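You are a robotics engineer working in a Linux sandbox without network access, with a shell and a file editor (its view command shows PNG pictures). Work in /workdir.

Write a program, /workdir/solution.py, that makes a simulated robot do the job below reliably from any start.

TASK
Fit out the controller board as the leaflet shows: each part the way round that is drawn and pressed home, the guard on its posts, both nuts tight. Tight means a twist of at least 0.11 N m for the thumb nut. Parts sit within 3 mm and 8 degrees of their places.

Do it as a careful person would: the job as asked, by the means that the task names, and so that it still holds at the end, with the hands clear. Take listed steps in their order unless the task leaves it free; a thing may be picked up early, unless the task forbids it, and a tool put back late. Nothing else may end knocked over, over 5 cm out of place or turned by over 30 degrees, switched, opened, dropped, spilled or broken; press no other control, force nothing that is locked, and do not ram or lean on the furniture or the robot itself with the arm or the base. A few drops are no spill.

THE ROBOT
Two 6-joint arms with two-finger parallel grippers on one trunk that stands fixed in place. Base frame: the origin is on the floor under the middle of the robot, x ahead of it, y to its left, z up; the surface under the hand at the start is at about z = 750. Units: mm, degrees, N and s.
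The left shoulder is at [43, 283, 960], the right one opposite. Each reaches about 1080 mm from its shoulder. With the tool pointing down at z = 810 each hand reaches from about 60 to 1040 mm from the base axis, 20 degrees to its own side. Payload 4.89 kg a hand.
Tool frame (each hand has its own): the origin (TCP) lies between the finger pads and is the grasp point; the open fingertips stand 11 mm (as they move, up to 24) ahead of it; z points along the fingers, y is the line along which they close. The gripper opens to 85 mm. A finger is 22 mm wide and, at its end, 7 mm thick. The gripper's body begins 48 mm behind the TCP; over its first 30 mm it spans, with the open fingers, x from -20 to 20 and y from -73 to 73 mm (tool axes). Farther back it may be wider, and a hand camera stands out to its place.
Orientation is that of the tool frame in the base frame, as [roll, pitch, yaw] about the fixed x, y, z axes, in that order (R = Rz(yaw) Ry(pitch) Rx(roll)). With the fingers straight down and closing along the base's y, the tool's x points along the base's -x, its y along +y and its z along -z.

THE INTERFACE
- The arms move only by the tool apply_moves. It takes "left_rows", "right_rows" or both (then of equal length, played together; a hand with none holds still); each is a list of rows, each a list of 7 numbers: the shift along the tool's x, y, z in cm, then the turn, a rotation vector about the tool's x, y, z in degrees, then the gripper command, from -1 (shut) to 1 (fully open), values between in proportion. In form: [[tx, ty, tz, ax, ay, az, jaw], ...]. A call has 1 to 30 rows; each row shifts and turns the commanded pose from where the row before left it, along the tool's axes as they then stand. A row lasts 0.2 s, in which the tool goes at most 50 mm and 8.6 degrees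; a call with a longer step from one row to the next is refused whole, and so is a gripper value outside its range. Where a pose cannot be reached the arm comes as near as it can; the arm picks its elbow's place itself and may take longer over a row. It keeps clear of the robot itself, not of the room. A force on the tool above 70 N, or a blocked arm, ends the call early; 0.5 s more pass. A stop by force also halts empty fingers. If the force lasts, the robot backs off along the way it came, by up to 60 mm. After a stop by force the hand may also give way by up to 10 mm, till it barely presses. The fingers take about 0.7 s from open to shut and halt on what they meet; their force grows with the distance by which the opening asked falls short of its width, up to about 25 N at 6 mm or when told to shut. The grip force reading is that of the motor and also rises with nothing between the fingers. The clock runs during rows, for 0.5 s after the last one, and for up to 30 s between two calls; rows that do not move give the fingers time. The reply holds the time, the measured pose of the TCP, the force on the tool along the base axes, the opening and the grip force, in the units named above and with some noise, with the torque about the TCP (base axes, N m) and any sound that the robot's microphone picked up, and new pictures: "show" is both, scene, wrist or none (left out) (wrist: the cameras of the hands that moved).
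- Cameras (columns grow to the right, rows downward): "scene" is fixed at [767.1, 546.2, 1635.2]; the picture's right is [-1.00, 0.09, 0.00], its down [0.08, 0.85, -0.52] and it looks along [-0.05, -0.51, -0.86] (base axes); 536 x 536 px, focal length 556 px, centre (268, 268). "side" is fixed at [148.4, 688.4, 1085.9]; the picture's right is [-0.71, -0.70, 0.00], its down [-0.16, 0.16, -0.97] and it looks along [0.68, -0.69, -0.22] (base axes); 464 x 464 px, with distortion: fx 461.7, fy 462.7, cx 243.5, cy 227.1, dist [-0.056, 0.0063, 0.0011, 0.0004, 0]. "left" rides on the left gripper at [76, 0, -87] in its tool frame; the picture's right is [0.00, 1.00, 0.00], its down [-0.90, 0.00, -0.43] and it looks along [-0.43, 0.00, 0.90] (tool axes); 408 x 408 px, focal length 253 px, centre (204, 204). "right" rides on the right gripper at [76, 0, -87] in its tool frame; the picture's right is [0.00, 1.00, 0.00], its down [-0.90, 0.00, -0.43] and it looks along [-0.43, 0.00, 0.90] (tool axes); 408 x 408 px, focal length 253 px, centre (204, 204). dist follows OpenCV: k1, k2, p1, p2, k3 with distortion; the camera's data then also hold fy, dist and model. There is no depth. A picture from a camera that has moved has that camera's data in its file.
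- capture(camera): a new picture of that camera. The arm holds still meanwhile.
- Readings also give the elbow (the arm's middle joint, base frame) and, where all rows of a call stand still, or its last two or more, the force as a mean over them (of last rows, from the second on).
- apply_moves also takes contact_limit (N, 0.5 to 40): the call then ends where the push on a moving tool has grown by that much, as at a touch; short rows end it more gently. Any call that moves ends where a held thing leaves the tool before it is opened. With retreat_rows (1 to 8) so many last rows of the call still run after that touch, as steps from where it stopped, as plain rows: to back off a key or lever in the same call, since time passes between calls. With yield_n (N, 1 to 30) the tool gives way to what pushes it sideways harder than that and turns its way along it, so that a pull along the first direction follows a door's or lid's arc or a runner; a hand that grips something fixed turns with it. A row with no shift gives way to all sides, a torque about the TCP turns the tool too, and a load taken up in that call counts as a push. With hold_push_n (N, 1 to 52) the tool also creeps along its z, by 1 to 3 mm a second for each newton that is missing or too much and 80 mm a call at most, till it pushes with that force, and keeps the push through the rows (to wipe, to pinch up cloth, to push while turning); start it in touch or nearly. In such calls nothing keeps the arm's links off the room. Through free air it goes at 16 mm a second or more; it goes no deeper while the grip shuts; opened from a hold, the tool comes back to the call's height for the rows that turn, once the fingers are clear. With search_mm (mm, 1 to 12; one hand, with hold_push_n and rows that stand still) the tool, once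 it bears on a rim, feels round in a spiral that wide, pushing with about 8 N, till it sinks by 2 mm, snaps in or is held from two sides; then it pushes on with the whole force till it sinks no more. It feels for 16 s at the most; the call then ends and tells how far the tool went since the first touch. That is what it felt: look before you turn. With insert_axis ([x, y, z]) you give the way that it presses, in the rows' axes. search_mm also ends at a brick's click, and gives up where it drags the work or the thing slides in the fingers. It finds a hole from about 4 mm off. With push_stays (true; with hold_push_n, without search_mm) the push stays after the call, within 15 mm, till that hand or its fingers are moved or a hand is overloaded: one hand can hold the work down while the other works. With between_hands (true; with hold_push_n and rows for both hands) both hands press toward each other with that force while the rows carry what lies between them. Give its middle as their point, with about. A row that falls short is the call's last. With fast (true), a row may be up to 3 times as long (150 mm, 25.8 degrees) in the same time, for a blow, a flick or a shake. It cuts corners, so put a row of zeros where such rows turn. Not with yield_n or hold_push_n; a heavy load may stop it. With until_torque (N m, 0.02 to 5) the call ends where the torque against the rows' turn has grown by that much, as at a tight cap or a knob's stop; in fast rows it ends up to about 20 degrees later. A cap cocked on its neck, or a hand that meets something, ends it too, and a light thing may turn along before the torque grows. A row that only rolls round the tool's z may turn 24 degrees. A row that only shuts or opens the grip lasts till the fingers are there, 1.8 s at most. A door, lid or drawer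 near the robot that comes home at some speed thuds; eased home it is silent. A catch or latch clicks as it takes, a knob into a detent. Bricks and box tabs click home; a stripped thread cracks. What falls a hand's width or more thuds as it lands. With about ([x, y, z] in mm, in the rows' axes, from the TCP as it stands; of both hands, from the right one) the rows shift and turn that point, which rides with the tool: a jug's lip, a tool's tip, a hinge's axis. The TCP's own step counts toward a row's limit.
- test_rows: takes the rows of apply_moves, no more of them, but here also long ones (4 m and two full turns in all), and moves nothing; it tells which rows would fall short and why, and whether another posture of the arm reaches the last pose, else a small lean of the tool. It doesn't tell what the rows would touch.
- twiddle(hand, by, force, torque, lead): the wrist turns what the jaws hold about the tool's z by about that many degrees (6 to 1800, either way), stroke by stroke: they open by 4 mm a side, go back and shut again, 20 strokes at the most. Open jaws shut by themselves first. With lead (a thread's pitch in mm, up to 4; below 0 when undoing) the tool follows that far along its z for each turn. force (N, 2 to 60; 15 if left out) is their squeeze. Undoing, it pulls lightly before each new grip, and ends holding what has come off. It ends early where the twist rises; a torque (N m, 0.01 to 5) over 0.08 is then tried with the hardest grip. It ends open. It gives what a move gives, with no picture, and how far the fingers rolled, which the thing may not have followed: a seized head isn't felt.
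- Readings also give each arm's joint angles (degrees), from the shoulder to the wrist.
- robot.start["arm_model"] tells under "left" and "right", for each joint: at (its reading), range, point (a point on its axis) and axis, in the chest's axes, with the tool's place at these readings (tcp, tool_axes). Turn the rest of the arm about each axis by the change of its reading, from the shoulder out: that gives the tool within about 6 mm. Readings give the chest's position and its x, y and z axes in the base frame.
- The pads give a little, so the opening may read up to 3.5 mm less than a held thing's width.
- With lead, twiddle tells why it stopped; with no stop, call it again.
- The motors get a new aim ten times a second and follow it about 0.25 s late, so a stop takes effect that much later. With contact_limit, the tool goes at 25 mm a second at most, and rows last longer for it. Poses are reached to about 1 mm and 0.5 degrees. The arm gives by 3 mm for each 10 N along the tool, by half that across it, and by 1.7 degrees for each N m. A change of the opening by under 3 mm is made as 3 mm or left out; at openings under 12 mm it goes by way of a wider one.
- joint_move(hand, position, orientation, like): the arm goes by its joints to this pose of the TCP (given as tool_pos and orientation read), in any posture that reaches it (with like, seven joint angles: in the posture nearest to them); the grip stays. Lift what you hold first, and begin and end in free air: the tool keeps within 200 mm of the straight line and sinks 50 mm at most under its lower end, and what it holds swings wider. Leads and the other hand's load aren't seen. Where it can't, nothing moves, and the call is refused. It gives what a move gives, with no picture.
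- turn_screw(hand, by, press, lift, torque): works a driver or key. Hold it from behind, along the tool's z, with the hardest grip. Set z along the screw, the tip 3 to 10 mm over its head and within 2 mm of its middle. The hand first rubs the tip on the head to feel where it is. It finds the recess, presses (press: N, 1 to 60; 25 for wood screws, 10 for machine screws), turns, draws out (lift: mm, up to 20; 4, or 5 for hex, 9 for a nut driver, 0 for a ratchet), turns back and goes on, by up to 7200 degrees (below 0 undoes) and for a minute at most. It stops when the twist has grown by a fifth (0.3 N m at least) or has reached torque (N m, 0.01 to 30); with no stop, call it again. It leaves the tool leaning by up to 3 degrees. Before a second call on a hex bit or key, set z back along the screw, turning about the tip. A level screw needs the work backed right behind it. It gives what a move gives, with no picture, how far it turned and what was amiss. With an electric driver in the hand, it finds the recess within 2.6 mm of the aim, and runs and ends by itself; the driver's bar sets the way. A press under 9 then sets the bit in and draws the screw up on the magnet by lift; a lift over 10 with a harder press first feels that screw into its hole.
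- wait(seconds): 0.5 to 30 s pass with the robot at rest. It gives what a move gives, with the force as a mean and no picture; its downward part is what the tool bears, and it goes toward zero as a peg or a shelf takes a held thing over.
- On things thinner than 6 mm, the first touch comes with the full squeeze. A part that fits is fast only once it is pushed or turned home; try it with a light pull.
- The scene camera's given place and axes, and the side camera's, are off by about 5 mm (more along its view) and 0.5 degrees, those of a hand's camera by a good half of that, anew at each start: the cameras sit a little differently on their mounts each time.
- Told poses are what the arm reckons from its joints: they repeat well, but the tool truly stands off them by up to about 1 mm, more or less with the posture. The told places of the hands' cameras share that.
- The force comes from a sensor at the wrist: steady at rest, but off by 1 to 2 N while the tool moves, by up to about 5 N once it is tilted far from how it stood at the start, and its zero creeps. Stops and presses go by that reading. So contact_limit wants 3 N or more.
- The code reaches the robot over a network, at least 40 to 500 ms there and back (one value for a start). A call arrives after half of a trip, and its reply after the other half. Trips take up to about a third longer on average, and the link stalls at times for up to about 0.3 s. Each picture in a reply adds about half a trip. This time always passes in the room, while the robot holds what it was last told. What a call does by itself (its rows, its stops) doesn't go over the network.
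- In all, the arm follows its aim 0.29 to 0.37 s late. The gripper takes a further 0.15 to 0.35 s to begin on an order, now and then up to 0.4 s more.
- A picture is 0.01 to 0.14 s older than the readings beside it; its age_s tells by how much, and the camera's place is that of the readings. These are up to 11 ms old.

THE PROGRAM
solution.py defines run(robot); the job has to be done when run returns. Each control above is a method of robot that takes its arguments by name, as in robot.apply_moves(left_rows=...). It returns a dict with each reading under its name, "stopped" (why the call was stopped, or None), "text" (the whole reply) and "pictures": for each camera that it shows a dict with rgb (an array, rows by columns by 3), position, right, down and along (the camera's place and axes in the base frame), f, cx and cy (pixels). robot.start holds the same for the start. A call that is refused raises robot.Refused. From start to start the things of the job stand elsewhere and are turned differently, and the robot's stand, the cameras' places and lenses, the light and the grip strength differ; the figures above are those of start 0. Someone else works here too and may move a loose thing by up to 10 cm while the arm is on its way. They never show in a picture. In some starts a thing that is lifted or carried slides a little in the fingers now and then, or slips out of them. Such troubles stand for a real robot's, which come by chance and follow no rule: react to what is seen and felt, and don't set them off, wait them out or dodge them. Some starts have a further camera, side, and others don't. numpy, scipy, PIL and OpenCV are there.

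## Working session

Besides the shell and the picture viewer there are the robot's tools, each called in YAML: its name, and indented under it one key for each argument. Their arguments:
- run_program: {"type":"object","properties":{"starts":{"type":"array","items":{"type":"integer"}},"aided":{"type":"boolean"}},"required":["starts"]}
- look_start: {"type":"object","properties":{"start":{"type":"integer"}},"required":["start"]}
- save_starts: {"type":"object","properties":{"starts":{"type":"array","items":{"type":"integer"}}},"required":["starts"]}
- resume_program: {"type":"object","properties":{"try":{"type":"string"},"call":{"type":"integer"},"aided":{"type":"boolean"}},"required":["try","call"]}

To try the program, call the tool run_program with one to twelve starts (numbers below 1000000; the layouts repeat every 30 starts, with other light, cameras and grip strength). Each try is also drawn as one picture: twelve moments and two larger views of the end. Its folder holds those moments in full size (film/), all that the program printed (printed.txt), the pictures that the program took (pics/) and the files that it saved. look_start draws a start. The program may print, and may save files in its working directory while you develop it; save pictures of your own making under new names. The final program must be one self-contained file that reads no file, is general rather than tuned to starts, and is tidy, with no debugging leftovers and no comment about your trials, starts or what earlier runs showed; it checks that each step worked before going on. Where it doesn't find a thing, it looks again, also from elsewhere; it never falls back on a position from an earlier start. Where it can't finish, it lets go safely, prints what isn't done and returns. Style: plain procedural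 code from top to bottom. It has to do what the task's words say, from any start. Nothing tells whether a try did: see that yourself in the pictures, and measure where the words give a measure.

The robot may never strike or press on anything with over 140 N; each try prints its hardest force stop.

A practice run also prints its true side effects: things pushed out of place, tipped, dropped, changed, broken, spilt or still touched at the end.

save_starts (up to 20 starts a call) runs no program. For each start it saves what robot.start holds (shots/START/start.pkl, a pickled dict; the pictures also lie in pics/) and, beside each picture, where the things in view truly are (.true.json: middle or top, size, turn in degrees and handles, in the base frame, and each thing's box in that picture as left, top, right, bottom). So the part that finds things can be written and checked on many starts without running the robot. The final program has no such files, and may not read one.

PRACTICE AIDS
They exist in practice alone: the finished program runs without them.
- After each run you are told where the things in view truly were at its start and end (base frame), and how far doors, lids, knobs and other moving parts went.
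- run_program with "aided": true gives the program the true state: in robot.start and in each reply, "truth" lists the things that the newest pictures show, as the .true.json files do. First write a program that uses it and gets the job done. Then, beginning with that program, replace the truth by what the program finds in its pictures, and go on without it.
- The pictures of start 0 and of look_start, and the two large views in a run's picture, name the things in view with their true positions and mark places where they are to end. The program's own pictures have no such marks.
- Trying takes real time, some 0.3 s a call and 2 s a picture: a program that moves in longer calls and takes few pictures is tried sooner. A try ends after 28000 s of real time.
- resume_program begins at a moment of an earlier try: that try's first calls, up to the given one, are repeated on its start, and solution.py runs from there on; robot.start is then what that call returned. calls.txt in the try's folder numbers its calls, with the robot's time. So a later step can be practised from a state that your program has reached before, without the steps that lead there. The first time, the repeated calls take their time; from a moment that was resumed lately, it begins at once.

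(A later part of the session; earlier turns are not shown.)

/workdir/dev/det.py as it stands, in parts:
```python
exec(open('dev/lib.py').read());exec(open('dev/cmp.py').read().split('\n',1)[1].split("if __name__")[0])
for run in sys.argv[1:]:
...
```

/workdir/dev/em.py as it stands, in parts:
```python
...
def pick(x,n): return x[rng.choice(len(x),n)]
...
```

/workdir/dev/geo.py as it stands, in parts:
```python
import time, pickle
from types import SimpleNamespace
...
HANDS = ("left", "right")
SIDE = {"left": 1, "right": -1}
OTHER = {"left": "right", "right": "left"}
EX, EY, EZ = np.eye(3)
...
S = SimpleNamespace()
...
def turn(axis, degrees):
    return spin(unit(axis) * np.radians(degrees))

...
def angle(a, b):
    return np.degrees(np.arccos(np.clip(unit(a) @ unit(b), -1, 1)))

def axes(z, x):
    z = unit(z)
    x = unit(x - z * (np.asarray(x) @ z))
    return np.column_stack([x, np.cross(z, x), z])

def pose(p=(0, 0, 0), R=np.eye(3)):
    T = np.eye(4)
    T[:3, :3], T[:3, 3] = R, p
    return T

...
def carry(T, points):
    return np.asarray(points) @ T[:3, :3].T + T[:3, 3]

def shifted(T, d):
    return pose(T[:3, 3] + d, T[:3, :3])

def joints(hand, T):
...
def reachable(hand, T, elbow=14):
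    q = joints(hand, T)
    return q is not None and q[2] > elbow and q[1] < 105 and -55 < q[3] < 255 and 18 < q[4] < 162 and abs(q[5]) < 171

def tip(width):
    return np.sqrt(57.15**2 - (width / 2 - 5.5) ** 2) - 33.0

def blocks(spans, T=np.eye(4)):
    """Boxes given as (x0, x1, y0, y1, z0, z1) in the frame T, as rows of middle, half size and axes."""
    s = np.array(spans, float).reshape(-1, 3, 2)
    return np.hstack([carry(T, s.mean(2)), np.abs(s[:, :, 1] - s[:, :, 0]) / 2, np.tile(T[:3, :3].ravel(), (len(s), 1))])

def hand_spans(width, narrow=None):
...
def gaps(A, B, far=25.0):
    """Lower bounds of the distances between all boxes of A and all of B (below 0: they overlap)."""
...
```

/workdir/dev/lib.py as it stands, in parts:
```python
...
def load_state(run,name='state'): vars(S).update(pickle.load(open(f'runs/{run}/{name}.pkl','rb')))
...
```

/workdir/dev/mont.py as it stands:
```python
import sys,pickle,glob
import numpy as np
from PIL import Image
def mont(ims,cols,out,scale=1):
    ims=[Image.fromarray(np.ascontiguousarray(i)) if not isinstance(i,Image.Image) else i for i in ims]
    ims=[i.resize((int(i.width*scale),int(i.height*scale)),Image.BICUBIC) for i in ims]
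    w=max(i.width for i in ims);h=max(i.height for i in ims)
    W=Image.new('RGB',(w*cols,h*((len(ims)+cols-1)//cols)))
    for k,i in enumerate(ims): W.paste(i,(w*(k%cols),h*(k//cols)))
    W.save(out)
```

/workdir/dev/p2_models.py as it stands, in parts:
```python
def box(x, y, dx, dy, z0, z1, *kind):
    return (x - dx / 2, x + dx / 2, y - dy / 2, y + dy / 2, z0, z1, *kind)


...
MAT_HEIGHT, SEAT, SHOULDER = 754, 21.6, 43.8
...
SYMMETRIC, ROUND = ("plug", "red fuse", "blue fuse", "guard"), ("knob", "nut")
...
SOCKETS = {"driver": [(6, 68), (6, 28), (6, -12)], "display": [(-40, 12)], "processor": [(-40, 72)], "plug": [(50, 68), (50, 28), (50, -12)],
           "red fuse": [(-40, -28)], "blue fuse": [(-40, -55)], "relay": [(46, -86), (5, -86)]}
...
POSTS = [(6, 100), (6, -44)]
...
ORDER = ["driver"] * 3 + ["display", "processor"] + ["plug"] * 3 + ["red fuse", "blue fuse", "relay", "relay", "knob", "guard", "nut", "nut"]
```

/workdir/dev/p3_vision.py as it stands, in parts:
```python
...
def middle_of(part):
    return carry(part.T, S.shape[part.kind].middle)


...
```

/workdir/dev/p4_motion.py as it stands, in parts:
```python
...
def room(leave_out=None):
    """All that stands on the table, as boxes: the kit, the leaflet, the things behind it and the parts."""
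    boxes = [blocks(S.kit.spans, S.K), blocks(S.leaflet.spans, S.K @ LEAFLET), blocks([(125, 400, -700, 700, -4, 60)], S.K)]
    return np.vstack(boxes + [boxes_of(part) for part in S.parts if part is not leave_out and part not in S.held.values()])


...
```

```bash
cd /workdir; export OMP_NUM_THREADS=1; cat >> dev/p2_models.py <<'E'
# Where the fingers may pinch a part: the axis along which they close, the block between them, a cost.
PINCHES = {
    "driver": [(1, box(3, 0, 13, 10.2, 4, 17), 0), (0, box(3, 0, 13, 10.2, 8, 17), 2), (0, box(0, 0, 20.8, 15.6, 0, 4), 0),
               (1, box(0, 0, 20.8, 15.6, 0, 4), 0), (2, box(3, 0, 13, 10.2, -6, 17), 4)],
    "display": [(1, box(0, 0, 27.8, 27.8, 1, 4), 0), (0, box(0, 0, 27.8, 27.8, 1, 4), 1), (1, box(2.1, 0, 21, 19.7, 4, 8.4), 1)],
    "processor": [(0, box(0, 0, 19, 44.8, 1, 4), 0), (1, box(0, 0, 19, 44.8, 2, 4), 2), (0, box(0, -5, 12.3, 18, 4, 7.8), 2)],
    "plug": [(axis, box(0, 0, 12, 20, 0, 15.7), 0) for axis in (0, 1)] + [(2, box(0, 0, 6, 14, -7, 16), 4)],
    "red fuse": [(axis, box(0, 0, 19, 5.5, 0, 12.1), 0) for axis in (0, 1)] + [(2, box(0, 0, 15, 4, -7, 12.1), 4)],
    "relay": [(axis, box(0, 0, 15.5, 22.6, 0, 24.6), 0) for axis in (0, 1)] + [(2, box(0, 0, 7, 13, -8, 27), 4)],
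    "knob": [(1, box(0, 0, 4, 19.6, 0.5, 15.5), 0), (2, box(0, 0, 14, 14, 0, 16), 4)],
    "nut": [(1, box(0, 0, 4, 19.4, 3.3, 11.8), 0), (2, box(0, 0, 8, 8, 0, 12), 4)],
    "guard": [(0, box(0, 0, 30, 30, 0, 4), 0)],
}
PINCHES["blue fuse"] = PINCHES["red fuse"]
PLACES = {kind: [(x, y, SEAT) for x, y in SOCKETS[kind]] for kind in SOCKETS}
PLACES.update(knob=[(-40, -92, 22)], guard=[(6, 28, SHOULDER)], nut=[(x, y, SHOULDER + 4) for x, y in POSTS])
E
cat > dev/p6_plan.py <<'E'
def spread(boxes, poses):
    """The boxes, given in a frame, at each of these poses of the frame: poses x boxes x 15."""
    R, p = poses[:, None, :3, :3], poses[:, None, :3, 3]
    middles = (R @ boxes[:, :3, None])[..., 0] + p
    turns = (R @ boxes[:, 6:].reshape(-1, 3, 3)).reshape(len(poses), -1, 9)
    return np.concatenate([middles, np.broadcast_to(boxes[:, 3:6], middles.shape), turns], 2)


def least_gap(boxes, poses, obstacles):
    """For each pose of the boxes, how near they come to the obstacles (up to 8 mm)."""
    if not len(poses) or not len(obstacles):
        return np.full(len(poses), 8.0)
    return np.concatenate([np.minimum(gaps(spread(boxes, chunk).reshape(-1, 15), obstacles, 8).reshape(len(chunk), -1).min(1), 8)
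                           for chunk in np.array_split(poses, len(poses) // 200 + 1)])


def jaws_gap(widths, poses, obstacles, extra):
    """The same for the hand, with its fingers anywhere between each width and so much more."""
    out = np.zeros(len(poses))
    for width in np.unique(widths):
        out[widths == width] = least_gap(blocks(hand_spans(width + extra, width)), poses[widths == width], obstacles)
    return out


@functools.cache
def grips(kind):
    """All ways to hold a part: the tool's pose in the part's frame, the width between the fingers and a cost."""
    poses, widths, costs = [], [], []
    for axis, spans, cost in PINCHES[kind]:
        spans, y = np.reshape(spans, (3, 2)), np.eye(3)[axis]
        centre, width = spans.mean(1), np.ptp(spans[axis])
        face = np.stack(np.meshgrid(*[[0] if a == axis else np.linspace(*spans[a], 13) - centre[a] for a in range(3)]), -1).reshape(-1, 3)
        for z in [turn(y, a) @ np.eye(3)[axis - 1] for a in range(0, 360, 15)]:
            x = np.cross(y, z)
            for depth in [d for d in (3, 3.7, 4.4, 5.2, 6, 7, 8.5, 10, 12, 15, 19) if d < np.ptp(face @ z) + 6]:
                end = (face @ z).min() + depth
                for offset in (0,) if kind in ROUND else np.arange(-20, 21, 2):
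                    inside = np.minimum(11 - np.abs(face @ x - offset), end - face @ z)
                    if inside.max() > 2.9:
                        lever = np.sqrt(face[inside > 0].var(0).sum())
                        for side in (1, -1):
                            poses.append(pose(centre + offset * x + (end - tip(width)) * z, axes(z, side * x)))
                            widths.append(width)
                            costs.append(cost + 14 / min(inside.max(), 8) + 10 / (lever + 0.5) + 0.1 * abs(offset))
    poses, widths, costs = np.array(poses), np.array(widths), np.array(costs)
    free = jaws_gap(widths + 0.8, poses, blocks(S.shape[kind].spans), 0) > 0.2
    return SimpleNamespace(poses=poses[free], widths=widths[free], costs=costs[free])


def backed(T, distance):
    return shifted(T, -distance * T[:3, 2])


def nearby(boxes, place, radius=150):
    return boxes[gaps(blocks([np.repeat(place, 2) + [-1, 1] * 3]), boxes, 0)[0] < radius]


def strain(hand, T, away=30, elbow=16):
    """A cost for how awkward a pose is for the arm, also so far back along the tool; infinite beyond its reach."""
    if not (reachable(hand, T, elbow) and reachable(hand, backed(T, away), elbow - 6)):
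        return np.inf
    q = joints(hand, T)
    return max(0, 35 - q[2]) / 12 + abs(q[5]) / 150 + max(0, abs(q[5]) - 150) / 8 + max(0, abs(q[4] - 90) - 55) / 8


def picks(part, obstacles, gap=0.8):
    """Ways to take a part from where it lies, the best first."""
    g, out = grips(part.kind), []
    obstacles = nearby(obstacles, middle_of(part))
    for spun in range(0, 180, 15) if part.kind in ROUND else (0,):
        T = part.T @ pose(R=turn(EZ, spun))
        poses = T @ g.poses
        tilt = np.degrees(np.arccos(np.clip(-poses[:, 2, 2], -1, 1)))
        chosen = np.nonzero(tilt < 50)[0]
        for extra, cost in ((10, 0), (6, 1), (3.5, 3)):
            room_left = jaws_gap(g.widths[chosen], poses[chosen], obstacles, extra)
            for i, left in zip(chosen[room_left > gap], room_left[room_left > gap]):
                out.append(SimpleNamespace(T=T, grip=i, opening=g.widths[i] + extra, cost=g.costs[i] + cost + tilt[i] / 20 + 1.5 / (left - gap + 0.8)))
            chosen = chosen[room_left <= gap]
    ways = [SimpleNamespace(**{**vars(way), "hand": hand, "cost": way.cost + strain(hand, way.T @ g.poses[way.grip])})
            for way in sorted(out, key=lambda way: way.cost)[:900] for hand in HANDS]
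    return sorted([way for way in ways if way.cost < np.inf], key=lambda way: way.cost)


def free_places(kind):
    taken = [part.place for part in S.parts if part.fitted and part.kind == kind]
    return [place for place in PLACES[kind] if place not in taken]


def seats(kind, obstacles):
    """Ways to set a part into its next place: for each hand and grip, the cost and the part's pose there."""
    g, out, place = grips(kind), {}, free_places(kind)[0]
    pads = g.poses[:, :3, 3] + 20 * g.poses[:, :3, 2]
    tilt, aside = np.degrees(np.arccos(np.clip(-g.poses[:, 2, 2], -1, 1))), np.linalg.norm(pads[:, :2], axis=1)
    chosen = np.nonzero((tilt < (1 if kind == "nut" else 31)) & (aside < 13))[0]
    obstacles = nearby(obstacles, carry(S.K, place))
    for spun in range(0, 360, 30) if kind in ROUND else (0, 180) if kind in SYMMETRIC else (0,):
        T = S.K @ pose(place, turn(EZ, spun))
        clear = jaws_gap(g.widths[chosen], T @ g.poses[chosen], obstacles, 8) > 0.9
        for i in chosen[clear]:
            for hand in HANDS:
                cost = g.costs[i] + tilt[i] / 5 + aside[i] / 2.5 + strain(hand, T @ g.poses[i], 15, 8 if kind == "nut" else 16)
                if cost < out.get((hand, i), (np.inf,))[0]:
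                    out[hand, i] = cost, T
    return out


def meeting(kind, giver, give, take, obstacles):
    """The part's pose for a change of hands, low over the kit, with both arms at ease. None if there is none."""
    g, taker = grips(kind), OTHER[giver]
    A, B = g.poses[give], g.poses[take]
    across, down = A[:3, 2] - B[:3, 2], A[:3, 2] + B[:3, 2]
    opposed = np.linalg.norm(down) < 0.9
    frame = axes(across, down if np.linalg.norm(down) > 0.1 else A[:3, 0])
    boxes = np.vstack([blocks(hand_spans(g.widths[i] + 12, g.widths[i]), g.poses[i]) for i in (give, take)])
    tries = [(abs(yaw) / 40 + abs(roll) / (90 if opposed else 20) + height / 25 + abs(S.K[1, 3] + y) / 200, yaw, roll, height, y)
             for yaw in range(-60, 61, 15) for roll in (range(-180, 180, 30) if opposed else (0, -20, 20)) for height in (55, 80, 120) for y in (-160, 160)]
    best = (np.inf, None)
    for cost, yaw, roll, height, y in sorted(tries):
        if cost < best[0]:
            R = turn(EZ, yaw) @ turn(EY, roll) @ axes(-SIDE[giver] * EY, -EZ) @ frame.T
            T = pose(carry(S.K, [-35, y, height]) - R @ S.shape[kind].middle, R)
            cost += 2 * strain(giver, T @ A, 45, 25) + 2 * strain(taker, T @ B, 45, 25)
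            if cost < best[0] and least_gap(boxes, T[None], obstacles)[0] > 7.9:
                best = cost, T
    return best[1]


def takeovers(kind, hand, gives, landing):
    """Pairs of one of these grips and a grip of the other hand that has room beside it and can seat the part, the best first."""
    g, pairs = grips(kind), []
    which = np.array([way.grip for way in gives], int)
    for cost, take in sorted((cost, i) for (h, i), (cost, _) in landing.items() if h != hand)[:70]:
        width = g.widths[take]
        wide = g.poses[which, :3, 2] @ g.poses[take, :3, 2] < 0.35
        left = jaws_gap(g.widths[which[wide]], g.poses[which[wide]], blocks(hand_spans(width + 10, width), g.poses[take]), 8)
        options = [(gives[j].cost + cost + 2 / gap, j) for j, gap in zip(np.nonzero(wide)[0], left) if gap > 1.2]
        pairs += [(total, gives[j], take) for total, j in sorted(options)[:3]]
    return sorted(pairs, key=lambda entry: entry[0])


def plan(part, ways, landing, obstacles):
    """The best whole way for a part into its place: with one hand, or with a change of hands. None if there is none."""
    direct = [(way.cost + landing[way.hand, way.grip][0], way) for way in ways if (way.hand, way.grip) in landing]
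    if direct:
        cost, way = min(direct, key=lambda entry: entry[0])
        return SimpleNamespace(cost=cost, pick=way, take=None)
    pairs = [pair for hand in HANDS for pair in takeovers(part.kind, hand, [way for way in ways if way.hand == hand][:400], landing)]
    for cost, way, take in sorted(pairs, key=lambda entry: entry[0])[:12]:
        if meeting(part.kind, way.hand, way.grip, take, obstacles) is not None:
            return SimpleNamespace(cost=cost, pick=way, take=take)
    return None
E
sed -i 's/^import time, pickle/import functools, time, pickle/' dev/geo.py
cat > dev/pl.py <<'E'
exec(open('dev/lib.py').read())
for run in sys.argv[1:]:
    run=run.replace('runs/','');load_state(run);print(run,S.K[:2,3].round());out=[]
    for kind in ORDER:
        t0=time.time();best=None
        C=[p for p in S.parts if p.kind==kind and not p.fitted]
        if not C: continue
        for p in C:
            obs=room(p);ways=picks(p,obs);L=seats(kind,obs);pl=plan(p,ways,L,obs)
            c=pl.cost if pl else 100 if ways else 200
            if best is None or c<best[0]: best=(c,p,pl,ways,L)
        c,p,pl,ways,L=best;g=grips(kind)
        if pl: out.append('%s %s%s %.0f'%(kind[:4],pl.pick.hand[0],'' if pl.take is None else '>',c))
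        else: out.append('%s NO(picks %s seats %s tilt %.0f)'%(kind[:4],''.join(sorted({w.hand[0] for w in ways})),''.join(sorted({h[0] for h,i in L})),angle(p.T[:3,2],EZ)))
        p.place=free_places(kind)[0];p.T=S.K@pose(p.place);p.fitted=True
    print('   ','; '.join(out),round(time.time()-t0,1),flush=True)
E
time (ls -d runs/008* | xargs -P2 -n4 python dev/pl.py)
```

```text
008_start26 [870.  50.]
    driv r> 12; driv l> 16; driv l> 20; disp l 14; proc l 15; plug r> 16; plug l> 19; plug l> 25; red  NO(picks r seats lr tilt 84); blue NO(picks  seats lr tilt 91); rela l> 15; rela r> 19; knob r 10; guar r 16; nut l 11; nut l 14 0.6
008_start0 [820. 100.]
    driv r> 11; driv l> 16; driv l> 18; disp l 16; proc l 15; plug l> 21; plug l> 22; plug l> 30; red  NO(picks  seats lr tilt 83); blue r> 18; rela r> 11; rela l> 15; knob r 9; guar r 12; nut l 11; nut l 11 0.7
008_start4 [820.  -1.]
    driv r> 12; driv l> 12; driv r> 13; disp l 17; proc l 16; plug l> 16; plug l> 16; plug l> 17; red  NO(picks r seats lr tilt 86); blue l> 16; rela l> 11; rela NO(picks r seats lr tilt 86); knob r 11; guar r 7; nut l 12; nut r 11 0.4
008_start1 [820.  50.]
    driv l> 14; driv l> 13; driv l> 12; disp l 11; proc l 14; plug l> 20; plug l> 19; plug NO(picks l seats lr tilt 90); red  r> 16; blue NO(picks r seats lr tilt 89); rela l> 12; rela r> 11; knob r> 14; guar r 10; nut l 10; nut r 11 0.6
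008_start6 [721. 151.]
    driv l> 14; driv l> 17; driv NO(picks l seats lr tilt 100); disp l 13; proc l 19; plug r> 12; plug l> 18; plug NO(picks  seats lr tilt 100); red  NO(picks  seats lr tilt 88); blue r> 16; rela r> 11; rela r> 17; knob r 9; guar l 7; nut l 11; nut r 13 0.4
008_start10 [820. -50.]
    driv l> 12; driv l> 13; driv l> 14; disp l 12; proc l> 15; plug l 8; plug l> 13; plug l> 13; red  r> 19; blue l> 16; rela r> 16; rela r> 16; knob r 9; guar r 7; nut r 12; nut NO(picks  seats r tilt 129) 0.2
008_start7 [870. -50.]
    driv l 10; driv l> 14; driv NO(picks l seats lr tilt 100); disp l 16; proc l 14; plug r> 16; plug l> 20; plug l> 27; red  NO(picks  seats lr tilt 82); blue NO(picks  seats lr tilt 83); rela l> 10; rela r> 19; knob r 9; guar r 8; nut l 11; nut r 12 0.4
008_start22 [770. 150.]
    driv l> 16; driv l> 15; driv l> 19; disp l> 11; proc NO(picks l seats l tilt 179); plug l> 20; plug l> 18; plug l 23; red  r> 17; blue NO(picks lr seats lr tilt 90); rela r> 9; rela l> 9; knob r 10; guar l 7; nut l 10; nut l 12 0.3
real	2m43.234s
user	5m17.043s
sys	0m1.087s
```

```bash
cd /workdir; ls -la . dev runs; wc -l dev/*.py; cat dev/build.sh; cat dev/geo.py
```

```text
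.:
total 76
drwxr-xr-x  7 agent agent  4096 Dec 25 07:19 .
drwxr-xr-x 22 root  root   4096 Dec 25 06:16 ..
drwxr-xr-x  2 agent agent  4096 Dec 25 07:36 dev
-rw-r--r--  1 agent agent     0 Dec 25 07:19 log.txt
drwxr-xr-x  2 agent agent  4096 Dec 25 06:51 pics
drwxr-xr-x 23 agent agent  4096 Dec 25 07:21 runs
drwxr-xr-x 32 agent agent  4096 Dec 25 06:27 shots
-rw-r--r--  1 agent agent 43726 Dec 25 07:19 solution.py
drwxr-xr-x  3 agent agent  4096 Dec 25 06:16 start0

dev:
total 4832
drwxr-xr-x 2 agent agent    4096 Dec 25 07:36 .
drwxr-xr-x 7 agent agent    4096 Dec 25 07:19 ..
-rw-r--r-- 1 agent agent    1422 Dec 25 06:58 avg.py
-rw-r--r-- 1 agent agent    1734 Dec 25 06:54 ba.py
-rw-r--r-- 1 agent agent    3496 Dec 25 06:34 base.py
-rw-r--r-- 1 agent agent     994 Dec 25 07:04 boot.py
-rw-r--r-- 1 agent agent     165 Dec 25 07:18 build.sh
-rw-r--r-- 1 agent agent     734 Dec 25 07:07 cal.py
-rw-r--r-- 1 agent agent     942 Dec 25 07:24 cmp.py
-rw-r--r-- 1 agent agent    1975 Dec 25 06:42 collect.py
-rw-r--r-- 1 agent agent    1382 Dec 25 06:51 crops.py
-rw-r--r-- 1 agent agent     558 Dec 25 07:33 det.py
-rw-r--r-- 1 agent agent    2950 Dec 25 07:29 em.py
-rw-r--r-- 1 agent agent    3195 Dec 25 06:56 fitkit.py
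-rw-r--r-- 1 agent agent    2307 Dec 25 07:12 fitparts.py
-rw-r--r-- 1 agent agent    5379 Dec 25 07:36 geo.py
-rw-r--r-- 1 agent agent     760 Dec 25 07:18 hooks.py
-rw-r--r-- 1 agent agent    1431 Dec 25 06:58 kit0.py
-rw-r--r-- 1 agent agent    1012 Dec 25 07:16 km.py
-rw-r--r-- 1 agent agent    1358 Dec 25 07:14 learn.py
-rw-r--r-- 1 agent agent    1440 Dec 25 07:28 learn2.py
-rw-r--r-- 1 agent agent    1648 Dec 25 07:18 lib.py
-rw-r--r-- 1 agent agent     492 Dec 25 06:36 mont.py
-rw-r--r-- 1 agent agent    9754 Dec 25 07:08 mounts007.pkl
-rw-r--r-- 1 agent agent    9754 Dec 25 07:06 mounts007_old.pkl
-rw-r--r-- 1 agent agent    1457 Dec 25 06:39 ortho.py
-rw-r--r-- 1 agent agent    5346 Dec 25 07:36 p2_models.py
-rw-r--r-- 1 agent agent   24061 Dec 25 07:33 p3_vision.py
-rw-r--r-- 1 agent agent    5427 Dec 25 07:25 p4_motion.py
-rw-r--r-- 1 agent agent    2535 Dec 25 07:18 p5_find.py
-rw-r--r-- 1 agent agent    8694 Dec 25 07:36 p6_plan.py
-rw-r--r-- 1 agent agent 3195806 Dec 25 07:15 pix.pkl
-rw-r--r-- 1 agent agent 1502125 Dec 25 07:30 pix2.pkl
-rw-r--r-- 1 agent agent     964 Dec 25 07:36 pl.py
-rw-r--r-- 1 agent agent   18345 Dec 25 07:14 poses007.pkl
-rw-r--r-- 1 agent agent     751 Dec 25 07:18 r_survey.py
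-rw-r--r-- 1 agent agent     738 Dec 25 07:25 sv.py
-rw-r--r-- 1 agent agent    2563 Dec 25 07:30 swatch.py
-rw-r--r-- 1 agent agent    2563 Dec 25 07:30 swatch_new.py
-rw-r--r-- 1 agent agent     440 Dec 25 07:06 t1.py
-rw-r--r-- 1 agent agent     892 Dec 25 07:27 t2.py
-rw-r--r-- 1 agent agent    9364 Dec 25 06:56 vis0.py

runs:
total 92
drwxr-xr-x 23 agent agent 4096 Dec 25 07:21 .
drwxr-xr-x  7 agent agent 4096 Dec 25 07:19 ..
drwxr-xr-x  3 agent agent 4096 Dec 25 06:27 003_start1
drwxr-xr-x  4 agent agent 4096 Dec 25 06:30 004_start0
drwxr-xr-x  4 agent agent 4096 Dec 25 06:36 005_start0
drwxr-xr-x  4 agent agent 4096 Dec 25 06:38 006_start13
drwxr-xr-x  4 agent agent 4096 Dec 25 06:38 006_start19
drwxr-xr-x  4 agent agent 4096 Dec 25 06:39 006_start5
drwxr-xr-x  4 agent agent 4096 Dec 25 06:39 006_start9
drwxr-xr-x  4 agent agent 4096 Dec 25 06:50 007_start11
drwxr-xr-x  4 agent agent 4096 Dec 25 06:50 007_start19
drwxr-xr-x  4 agent agent 4096 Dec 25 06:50 007_start24
drwxr-xr-x  4 agent agent 4096 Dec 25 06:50 007_start28
drwxr-xr-x  4 agent agent 4096 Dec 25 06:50 007_start3
drwxr-xr-x  4 agent agent 4096 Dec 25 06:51 007_start5
drwxr-xr-x  4 agent agent 4096 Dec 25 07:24 008_start0
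drwxr-xr-x  4 agent agent 4096 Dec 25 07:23 008_start1
drwxr-xr-x  4 agent agent 4096 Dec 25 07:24 008_start10
drwxr-xr-x  4 agent agent 4096 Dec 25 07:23 008_start22
drwxr-xr-x  4 agent agent 4096 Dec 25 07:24 008_start26
drwxr-xr-x  4 agent agent 4096 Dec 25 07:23 008_start4
drwxr-xr-x  4 agent agent 4096 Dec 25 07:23 008_start6
drwxr-xr-x  4 agent agent 4096 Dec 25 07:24 008_start7
    25 dev/avg.py
    35 dev/ba.py
    71 dev/base.py
    20 dev/boot.py
    10 dev/cal.py
    15 dev/cmp.py
    34 dev/collect.py
    28 dev/crops.py
     8 dev/det.py
    46 dev/em.py
    52 dev/fitkit.py
    38 dev/fitparts.py
   132 dev/geo.py
    14 dev/hooks.py
    14 dev/kit0.py
    16 dev/km.py
    18 dev/learn.py
    18 dev/learn2.py
    28 dev/lib.py
    10 dev/mont.py
    29 dev/ortho.py
    61 dev/p2_models.py
   453 dev/p3_vision.py
   119 dev/p4_motion.py
    57 dev/p5_find.py
   152 dev/p6_plan.py
    16 dev/pl.py
    12 dev/r_survey.py
    13 dev/sv.py
    22 dev/swatch.py
    22 dev/swatch_new.py
     9 dev/t1.py
    10 dev/t2.py
   165 dev/vis0.py
  1772 total
cd /workdir/dev; for f in geo swatch p2_models p3_vision p4_motion p5_find p6_plan p7_job "$@"; do [ -f $f.py ] && { cat $f.py; echo; echo; }; done > ../solution.py
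import functools, time, pickle
from types import SimpleNamespace
import cv2
import numpy as np
from scipy.spatial.transform import Rotation

HANDS = ("left", "right")
SIDE = {"left": 1, "right": -1}
OTHER = {"left": "right", "right": "left"}
EX, EY, EZ = np.eye(3)
DOWN = np.diag([-1.0, 1.0, -1.0])
S = SimpleNamespace()

def unit(v):
    v = np.asarray(v, float)
    return v / np.linalg.norm(v)

def spin(vector):
    return cv2.Rodrigues(np.asarray(vector, float))[0]

def turn(axis, degrees):
    return spin(unit(axis) * np.radians(degrees))

def rotvec(R):
    return Rotation.from_matrix(R).as_rotvec()

def angle(a, b):
    return np.degrees(np.arccos(np.clip(unit(a) @ unit(b), -1, 1)))

def axes(z, x):
    z = unit(z)
    x = unit(x - z * (np.asarray(x) @ z))
    return np.column_stack([x, np.cross(z, x), z])

def pose(p=(0, 0, 0), R=np.eye(3)):
    T = np.eye(4)
    T[:3, :3], T[:3, 3] = R, p
    return T

def inv(T):
    return pose(-T[:3, :3].T @ T[:3, 3], T[:3, :3].T)

def carry(T, points):
    return np.asarray(points) @ T[:3, :3].T + T[:3, 3]

def shifted(T, d):
    return pose(T[:3, 3] + d, T[:3, :3])

def joints(hand, T):
    mirror = np.array([1.0, SIDE[hand], 1.0])
    z, x = T[:3, 2] * mirror, T[:3, 0] * mirror
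    wrist = T[:3, 3] * mirror - 242 * z - (60, 420, 960)
    radius = np.hypot(wrist[0], wrist[1])
    if radius < 250:
        return None
    yaw = np.arctan2(wrist[1], wrist[0]) + np.arcsin(134 / radius)
    out = np.array([np.cos(yaw), np.sin(yaw), 0])
    across = np.array([-out[1], out[0], 0])
    link = np.array([-z[2] * across[1], z[2] * across[0], z[0] * across[1] - z[1] * across[0]])
    sine = np.linalg.norm(link)
    if sine < 1e-3:
        return None
    link /= sine
    fore = wrist - 100 * link
    u, v = fore @ out, fore[2]
    bend = (u * u + v * v - 425**2 - 392**2) / (2 * 425 * 392)
    if abs(bend) >= 1:
        return None
    elbow = np.arccos(bend)
    shoulder = np.arctan2(u, v) - np.arctan2(392 * np.sin(elbow), 425 + 392 * bend)
    pitch = (np.degrees(shoulder + elbow - np.arctan2(-link[2], link @ out)) + 76) % 360 - 76
    roll = np.arctan2(np.cross(link, x) @ z, -link @ x)
    q = np.degrees([-yaw, shoulder, elbow, 0, np.arctan2(sine, -z @ across), roll])
    q[3] = pitch
    return q

def reachable(hand, T, elbow=14):
    q = joints(hand, T)
    return q is not None and q[2] > elbow and q[1] < 105 and -55 < q[3] < 255 and 18 < q[4] < 162 and abs(q[5]) < 171

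def tip(width):
    return np.sqrt(57.15**2 - (width / 2 - 5.5) ** 2) - 33.0

def blocks(spans, T=np.eye(4)):
    """Boxes given as (x0, x1, y0, y1, z0, z1) in the frame T, as rows of middle, half size and axes."""
    s = np.array(spans, float).reshape(-1, 3, 2)
    return np.hstack([carry(T, s.mean(2)), np.abs(s[:, :, 1] - s[:, :, 0]) / 2, np.tile(T[:3, :3].ravel(), (len(s), 1))])

def hand_spans(width, narrow=None):
    t, w = tip(width), width / 2
    n = w if narrow is None else narrow / 2
    lead = max(t, tip(2 * n))
    spans = []
    for s in (1, -1):
        spans += [(-11, 11, s * n, s * (w + 7), t - 37, lead), (-8, 8, s * (n + 6), s * (w + 13), t - 42, lead - 6),
                  (-19, 19, s * n, s * (w + 32), t - 58, lead - 37)]
    reach = min(w + 55, 76)
    return spans + [(-20, 20, -reach, reach, -100, max(t - 58, -48)), (-42, 42, -44, 44, -290, -100),
                    (38, 100, -24, 24, -128, -83), (-59, -35, -24, 24, -123, -83)]

def gaps(A, B, far=25.0):
    """Lower bounds of the distances between all boxes of A and all of B (below 0: they overlap)."""
    d = B[None, :, :3] - A[:, None, :3]
    RA, RB = A[:, 6:].reshape(-1, 3, 3), B[:, 6:].reshape(-1, 3, 3)
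    ea, eb = np.einsum("nij,nj->ni", np.abs(RA), A[:, 3:6]), np.einsum("nij,nj->ni", np.abs(RB), B[:, 3:6])
    out = (np.abs(d) - ea[:, None] - eb[None]).max(2)
    i, j = np.nonzero(out < far)
    if len(i):
        a, b = RA[i].transpose(0, 2, 1), RB[j].transpose(0, 2, 1)
        mixed = np.cross(a[:, :, None], b[:, None]).reshape(-1, 9, 3)
        size = np.linalg.norm(mixed, axis=2, keepdims=True)
        tests = np.concatenate([a, b, np.where(size > 1e-3, mixed / np.maximum(size, 1e-3), a[:, :1])], 1)
        reach = (np.abs(tests @ RA[i]) * A[i, None, 3:6]).sum(2) + (np.abs(tests @ RB[j]) * B[j, None, 3:6]).sum(2)
        out[i, j] = np.maximum(out[i, j], (np.abs(tests @ d[i, j][:, :, None])[:, :, 0] - reach).max(1))
    return out

def line(hand, A, B, step=45.0, swing=8.0):
    """Poses from A (left out) to B: straight, with the wrist rolling the way that its range allows."""
    qa, qb = joints(hand, A), joints(hand, B)
    tilt = angle(A[:3, 2], B[:3, 2])
    pivot = np.cross(A[:3, 2], B[:3, 2])
    pivot = unit(pivot) if tilt > 1e-3 else EZ
    twist = np.degrees(rotvec((turn(pivot, tilt) @ A[:3, :3]).T @ B[:3, :3])[2])
    if qa is not None and qb is not None:
        wanted = -SIDE[hand] * (qb[5] - qa[5])
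        twist += 360 * round((wanted - twist) / 360)
    count = max(1, int(np.ceil(max(np.linalg.norm(B[:3, 3] - A[:3, 3]) / step, np.hypot(tilt, twist) / swing))))
    return [pose(A[:3, 3] + (B[:3, 3] - A[:3, 3]) * f, turn(pivot, tilt * f) @ A[:3, :3] @ turn(EZ, twist * f))
            for f in np.arange(1, count + 1) / count]

def read_pose(reply, hand):
    return pose(reply[hand + "_tool_pos"], Rotation.from_euler("xyz", reply[hand + "_orientation"], degrees=True).as_matrix())
```

```bash
cd /workdir; cat dev/p2_models.py
```

```text
def box(x, y, dx, dy, z0, z1, *kind):
    return (x - dx / 2, x + dx / 2, y - dy / 2, y + dy / 2, z0, z1, *kind)


def pair(x, y, *rest):
    return [box(x, y, *rest), box(-x, -y, *rest)]


MAT_HEIGHT, SEAT, SHOULDER = 754, 21.6, 43.8
AREA = (-190, 125, -390, 410)
SYMMETRIC, ROUND = ("plug", "red fuse", "blue fuse", "guard"), ("knob", "nut")
PARTS = {
    "driver": [box(0, 0, 20.8, 15.6, 2.4, 4, "purple"), box(3, 0, 13, 10.2, 4, 17, "metal"), box(-7.7, 0, 4.9, 5.9, 4, 8, "yellow"),
               *pair(0, 6.35, 20, 2.4, 0, 2.4, "black"), *pair(0, 6.35, 18.8, 1, -6, 0, "pins")],
    "display": [box(0, 0, 27.8, 27.8, 2.4, 4, "pcb"), box(2.1, 0, 21, 19.7, 4, 8.4, "black"), box(10.4, 0, 4.4, 19.7, 8.3, 8.5, "yellow"),
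                *pair(0, 12, 10, 2.4, 0, 2.4, "black"), *pair(0, 12, 8.6, 1, -6, 0, "pins")],
    "processor": [box(0, 0, 19, 44.8, 2.4, 4, "navy"), box(0, -5, 12.3, 18, 4, 7.8, "metal"), box(0, 18.5, 8.9, 7.9, 4, 7.8, "white"),
                  *pair(7.6, 0, 2.4, 37.8, 0, 2.4, "black"), *pair(7.6, 0, 1, 36.6, -6, 0, "pins")],
    "plug": [box(0, 0, 11.8, 19.6, 0, 15.7, "plug"), *pair(0, 5, 5.8, 3.6, -7, 0, "plug"), *pair(0, 5, 5.6, 5.6, 15.7, 16.1, "metal", "round")],
    "red fuse": [box(0, 0, 18.8, 5.3, 0, 12.1, "red"), *pair(4.7, 0, 5.3, 0.7, -6.8, 0, "metal")],
    "blue fuse": [box(0, 0, 18.8, 5.3, 0, 12.1, "blue"), *pair(4.7, 0, 5.3, 0.7, -6.8, 0, "metal")],
    "relay": [box(0, 0, 15.2, 22.4, 0, 24.6, "black"), box(0, 7.8, 10, 6, 24.6, 26.9, "orange"), box(0, 6, 6.2, 0.9, -8, 0, "metal"),
              box(0, -6, 4.6, 0.9, -8, 0, "metal")],
    "knob": [box(0, 0, 19.4, 19.4, 0.5, 15.5, "orange", "round"), box(0, 0, 6, 6, 0.3, 1, "bore", "round")],
    "nut": [box(0, 0, 19, 19, 3.3, 11.8, "brass", "round"), box(0, 0, 10, 10, 0, 3.3, "brass", "round"), box(0, 0, 5.5, 5.5, 11, 12, "bore", "round")],
    "guard": [box(0, 0, 30, 166, 0, 4, "white"), *pair(0, 72, 5.7, 5.7, 3, 4.05, "other", "round"), box(0, 0, 12, 15, 3, 4.05, "other"),
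              *pair(0, 40, 12, 15, 3, 4.05, "other")],
}
SOCKETS = {"driver": [(6, 68), (6, 28), (6, -12)], "display": [(-40, 12)], "processor": [(-40, 72)], "plug": [(50, 68), (50, 28), (50, -12)],
           "red fuse": [(-40, -28)], "blue fuse": [(-40, -55)], "relay": [(46, -86), (5, -86)]}
SOCKET_SIZE = {"driver": (25.2, 19.8), "display": (16.1, 30.7), "processor": (22.1, 43.2), "plug": (14.4, 22.4), "red fuse": (22.1, 9.3),
               "blue fuse": (22.1, 9.3), "relay": (17.3, 25.1)}
HOLDERS = [(44, 285, 18, 26), (44, 230, 18, 26), (44, 175, 18, 26), (-16, 285, 29, 23.7), (-16, 230, 23.7, 29), (-16, 175, 29, 23.7),
           (-78, 270, 20, 34.5), (-78, 190, 47, 26), (42, -175, 21, 29), (-18, -175, 29, 21), (-80, -175, 26, 13), (-80, -230, 26, 13)]
POSTS = [(6, 100), (6, -44)]
BOARD = [box(0, 0, 146, 236, 0, 5.2, "metal"), box(0, 0, 130, 220, 11, 12.6, "pcb"), box(-40, -92, 13, 13, 12.6, 21, "metal"),
         box(-40, -92, 6, 6, 21, 32, "metal", "round"),
         *[box(x, y, *SOCKET_SIZE[kind], 12.6, SEAT, "plug" if kind == "plug" else "black") for kind in SOCKETS for x, y in SOCKETS[kind]],
         *[box(x, y, 9, 9, 12.6, SHOULDER, "post", "round") for x, y in POSTS], *[box(x, y, 5, 5, SHOULDER, 55, "metal", "round") for x, y in POSTS]]
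BENCH = [box(132, 100, 600, 1400, -30, -4, "table"), box(-368, 100, 400, 1400, -30, -4, "pad"), box(-20, 0, 200, 646, -4, 0, "mat"), *[box(*h, 0, 10.7, "black") for h in HOLDERS],
         box(40, -275, 5, 60, 0, 12, "wood"), box(-50, -275, 5, 60, 0, 12, "wood"), *pair(76, 0, 3.3, 143, 0, 8, "wood"), *pair(0, 121.3, 89, 3.3, 0, 8, "wood")]
USUAL_EVIDENCE = {"driver": 700, "display": 1100, "processor": 900, "plug": 1100, "red fuse": 700, "blue fuse": 600, "relay": 1400, "knob": 800,
                  "nut": 700, "guard": 10000}
LEAFLET = pose([85, 0, 0], turn(EY, 19))
ORDER = ["driver"] * 3 + ["display", "processor"] + ["plug"] * 3 + ["red fuse", "blue fuse", "relay", "relay", "knob", "guard", "nut", "nut"]
# Where the fingers may pinch a part: the axis along which they close, the block between them, a cost.
PINCHES = {
    "driver": [(1, box(3, 0, 13, 10.2, 4, 17), 0), (0, box(3, 0, 13, 10.2, 8, 17), 2), (0, box(0, 0, 20.8, 15.6, 0, 4), 0),
               (1, box(0, 0, 20.8, 15.6, 0, 4), 0), (2, box(3, 0, 13, 10.2, -6, 17), 4)],
    "display": [(1, box(0, 0, 27.8, 27.8, 1, 4), 0), (0, box(0, 0, 27.8, 27.8, 1, 4), 1), (1, box(2.1, 0, 21, 19.7, 4, 8.4), 1)],
    "processor": [(0, box(0, 0, 19, 44.8, 1, 4), 0), (1, box(0, 0, 19, 44.8, 2, 4), 2), (0, box(0, -5, 12.3, 18, 4, 7.8), 2)],
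    "plug": [(axis, box(0, 0, 12, 20, 0, 15.7), 0) for axis in (0, 1)] + [(2, box(0, 0, 6, 14, -7, 16), 4)],
    "red fuse": [(axis, box(0, 0, 19, 5.5, 0, 12.1), 0) for axis in (0, 1)] + [(2, box(0, 0, 15, 4, -7, 12.1), 4)],
    "relay": [(axis, box(0, 0, 15.5, 22.6, 0, 24.6), 0) for axis in (0, 1)] + [(2, box(0, 0, 7, 13, -8, 27), 4)],
    "knob": [(1, box(0, 0, 4, 19.6, 0.5, 15.5), 0), (2, box(0, 0, 14, 14, 0, 16), 4)],
    "nut": [(1, box(0, 0, 4, 19.4, 3.3, 11.8), 0), (2, box(0, 0, 8, 8, 0, 12), 4)],
    "guard": [(0, box(0, 0, 30, 30, 0, 4), 0)],
}
PINCHES["blue fuse"] = PINCHES["red fuse"]
PLACES = {kind: [(x, y, SEAT) for x, y in SOCKETS[kind]] for kind in SOCKETS}
PLACES.update(knob=[(-40, -92, 22)], guard=[(6, 28, SHOULDER)], nut=[(x, y, SHOULDER + 4) for x, y in POSTS])
```

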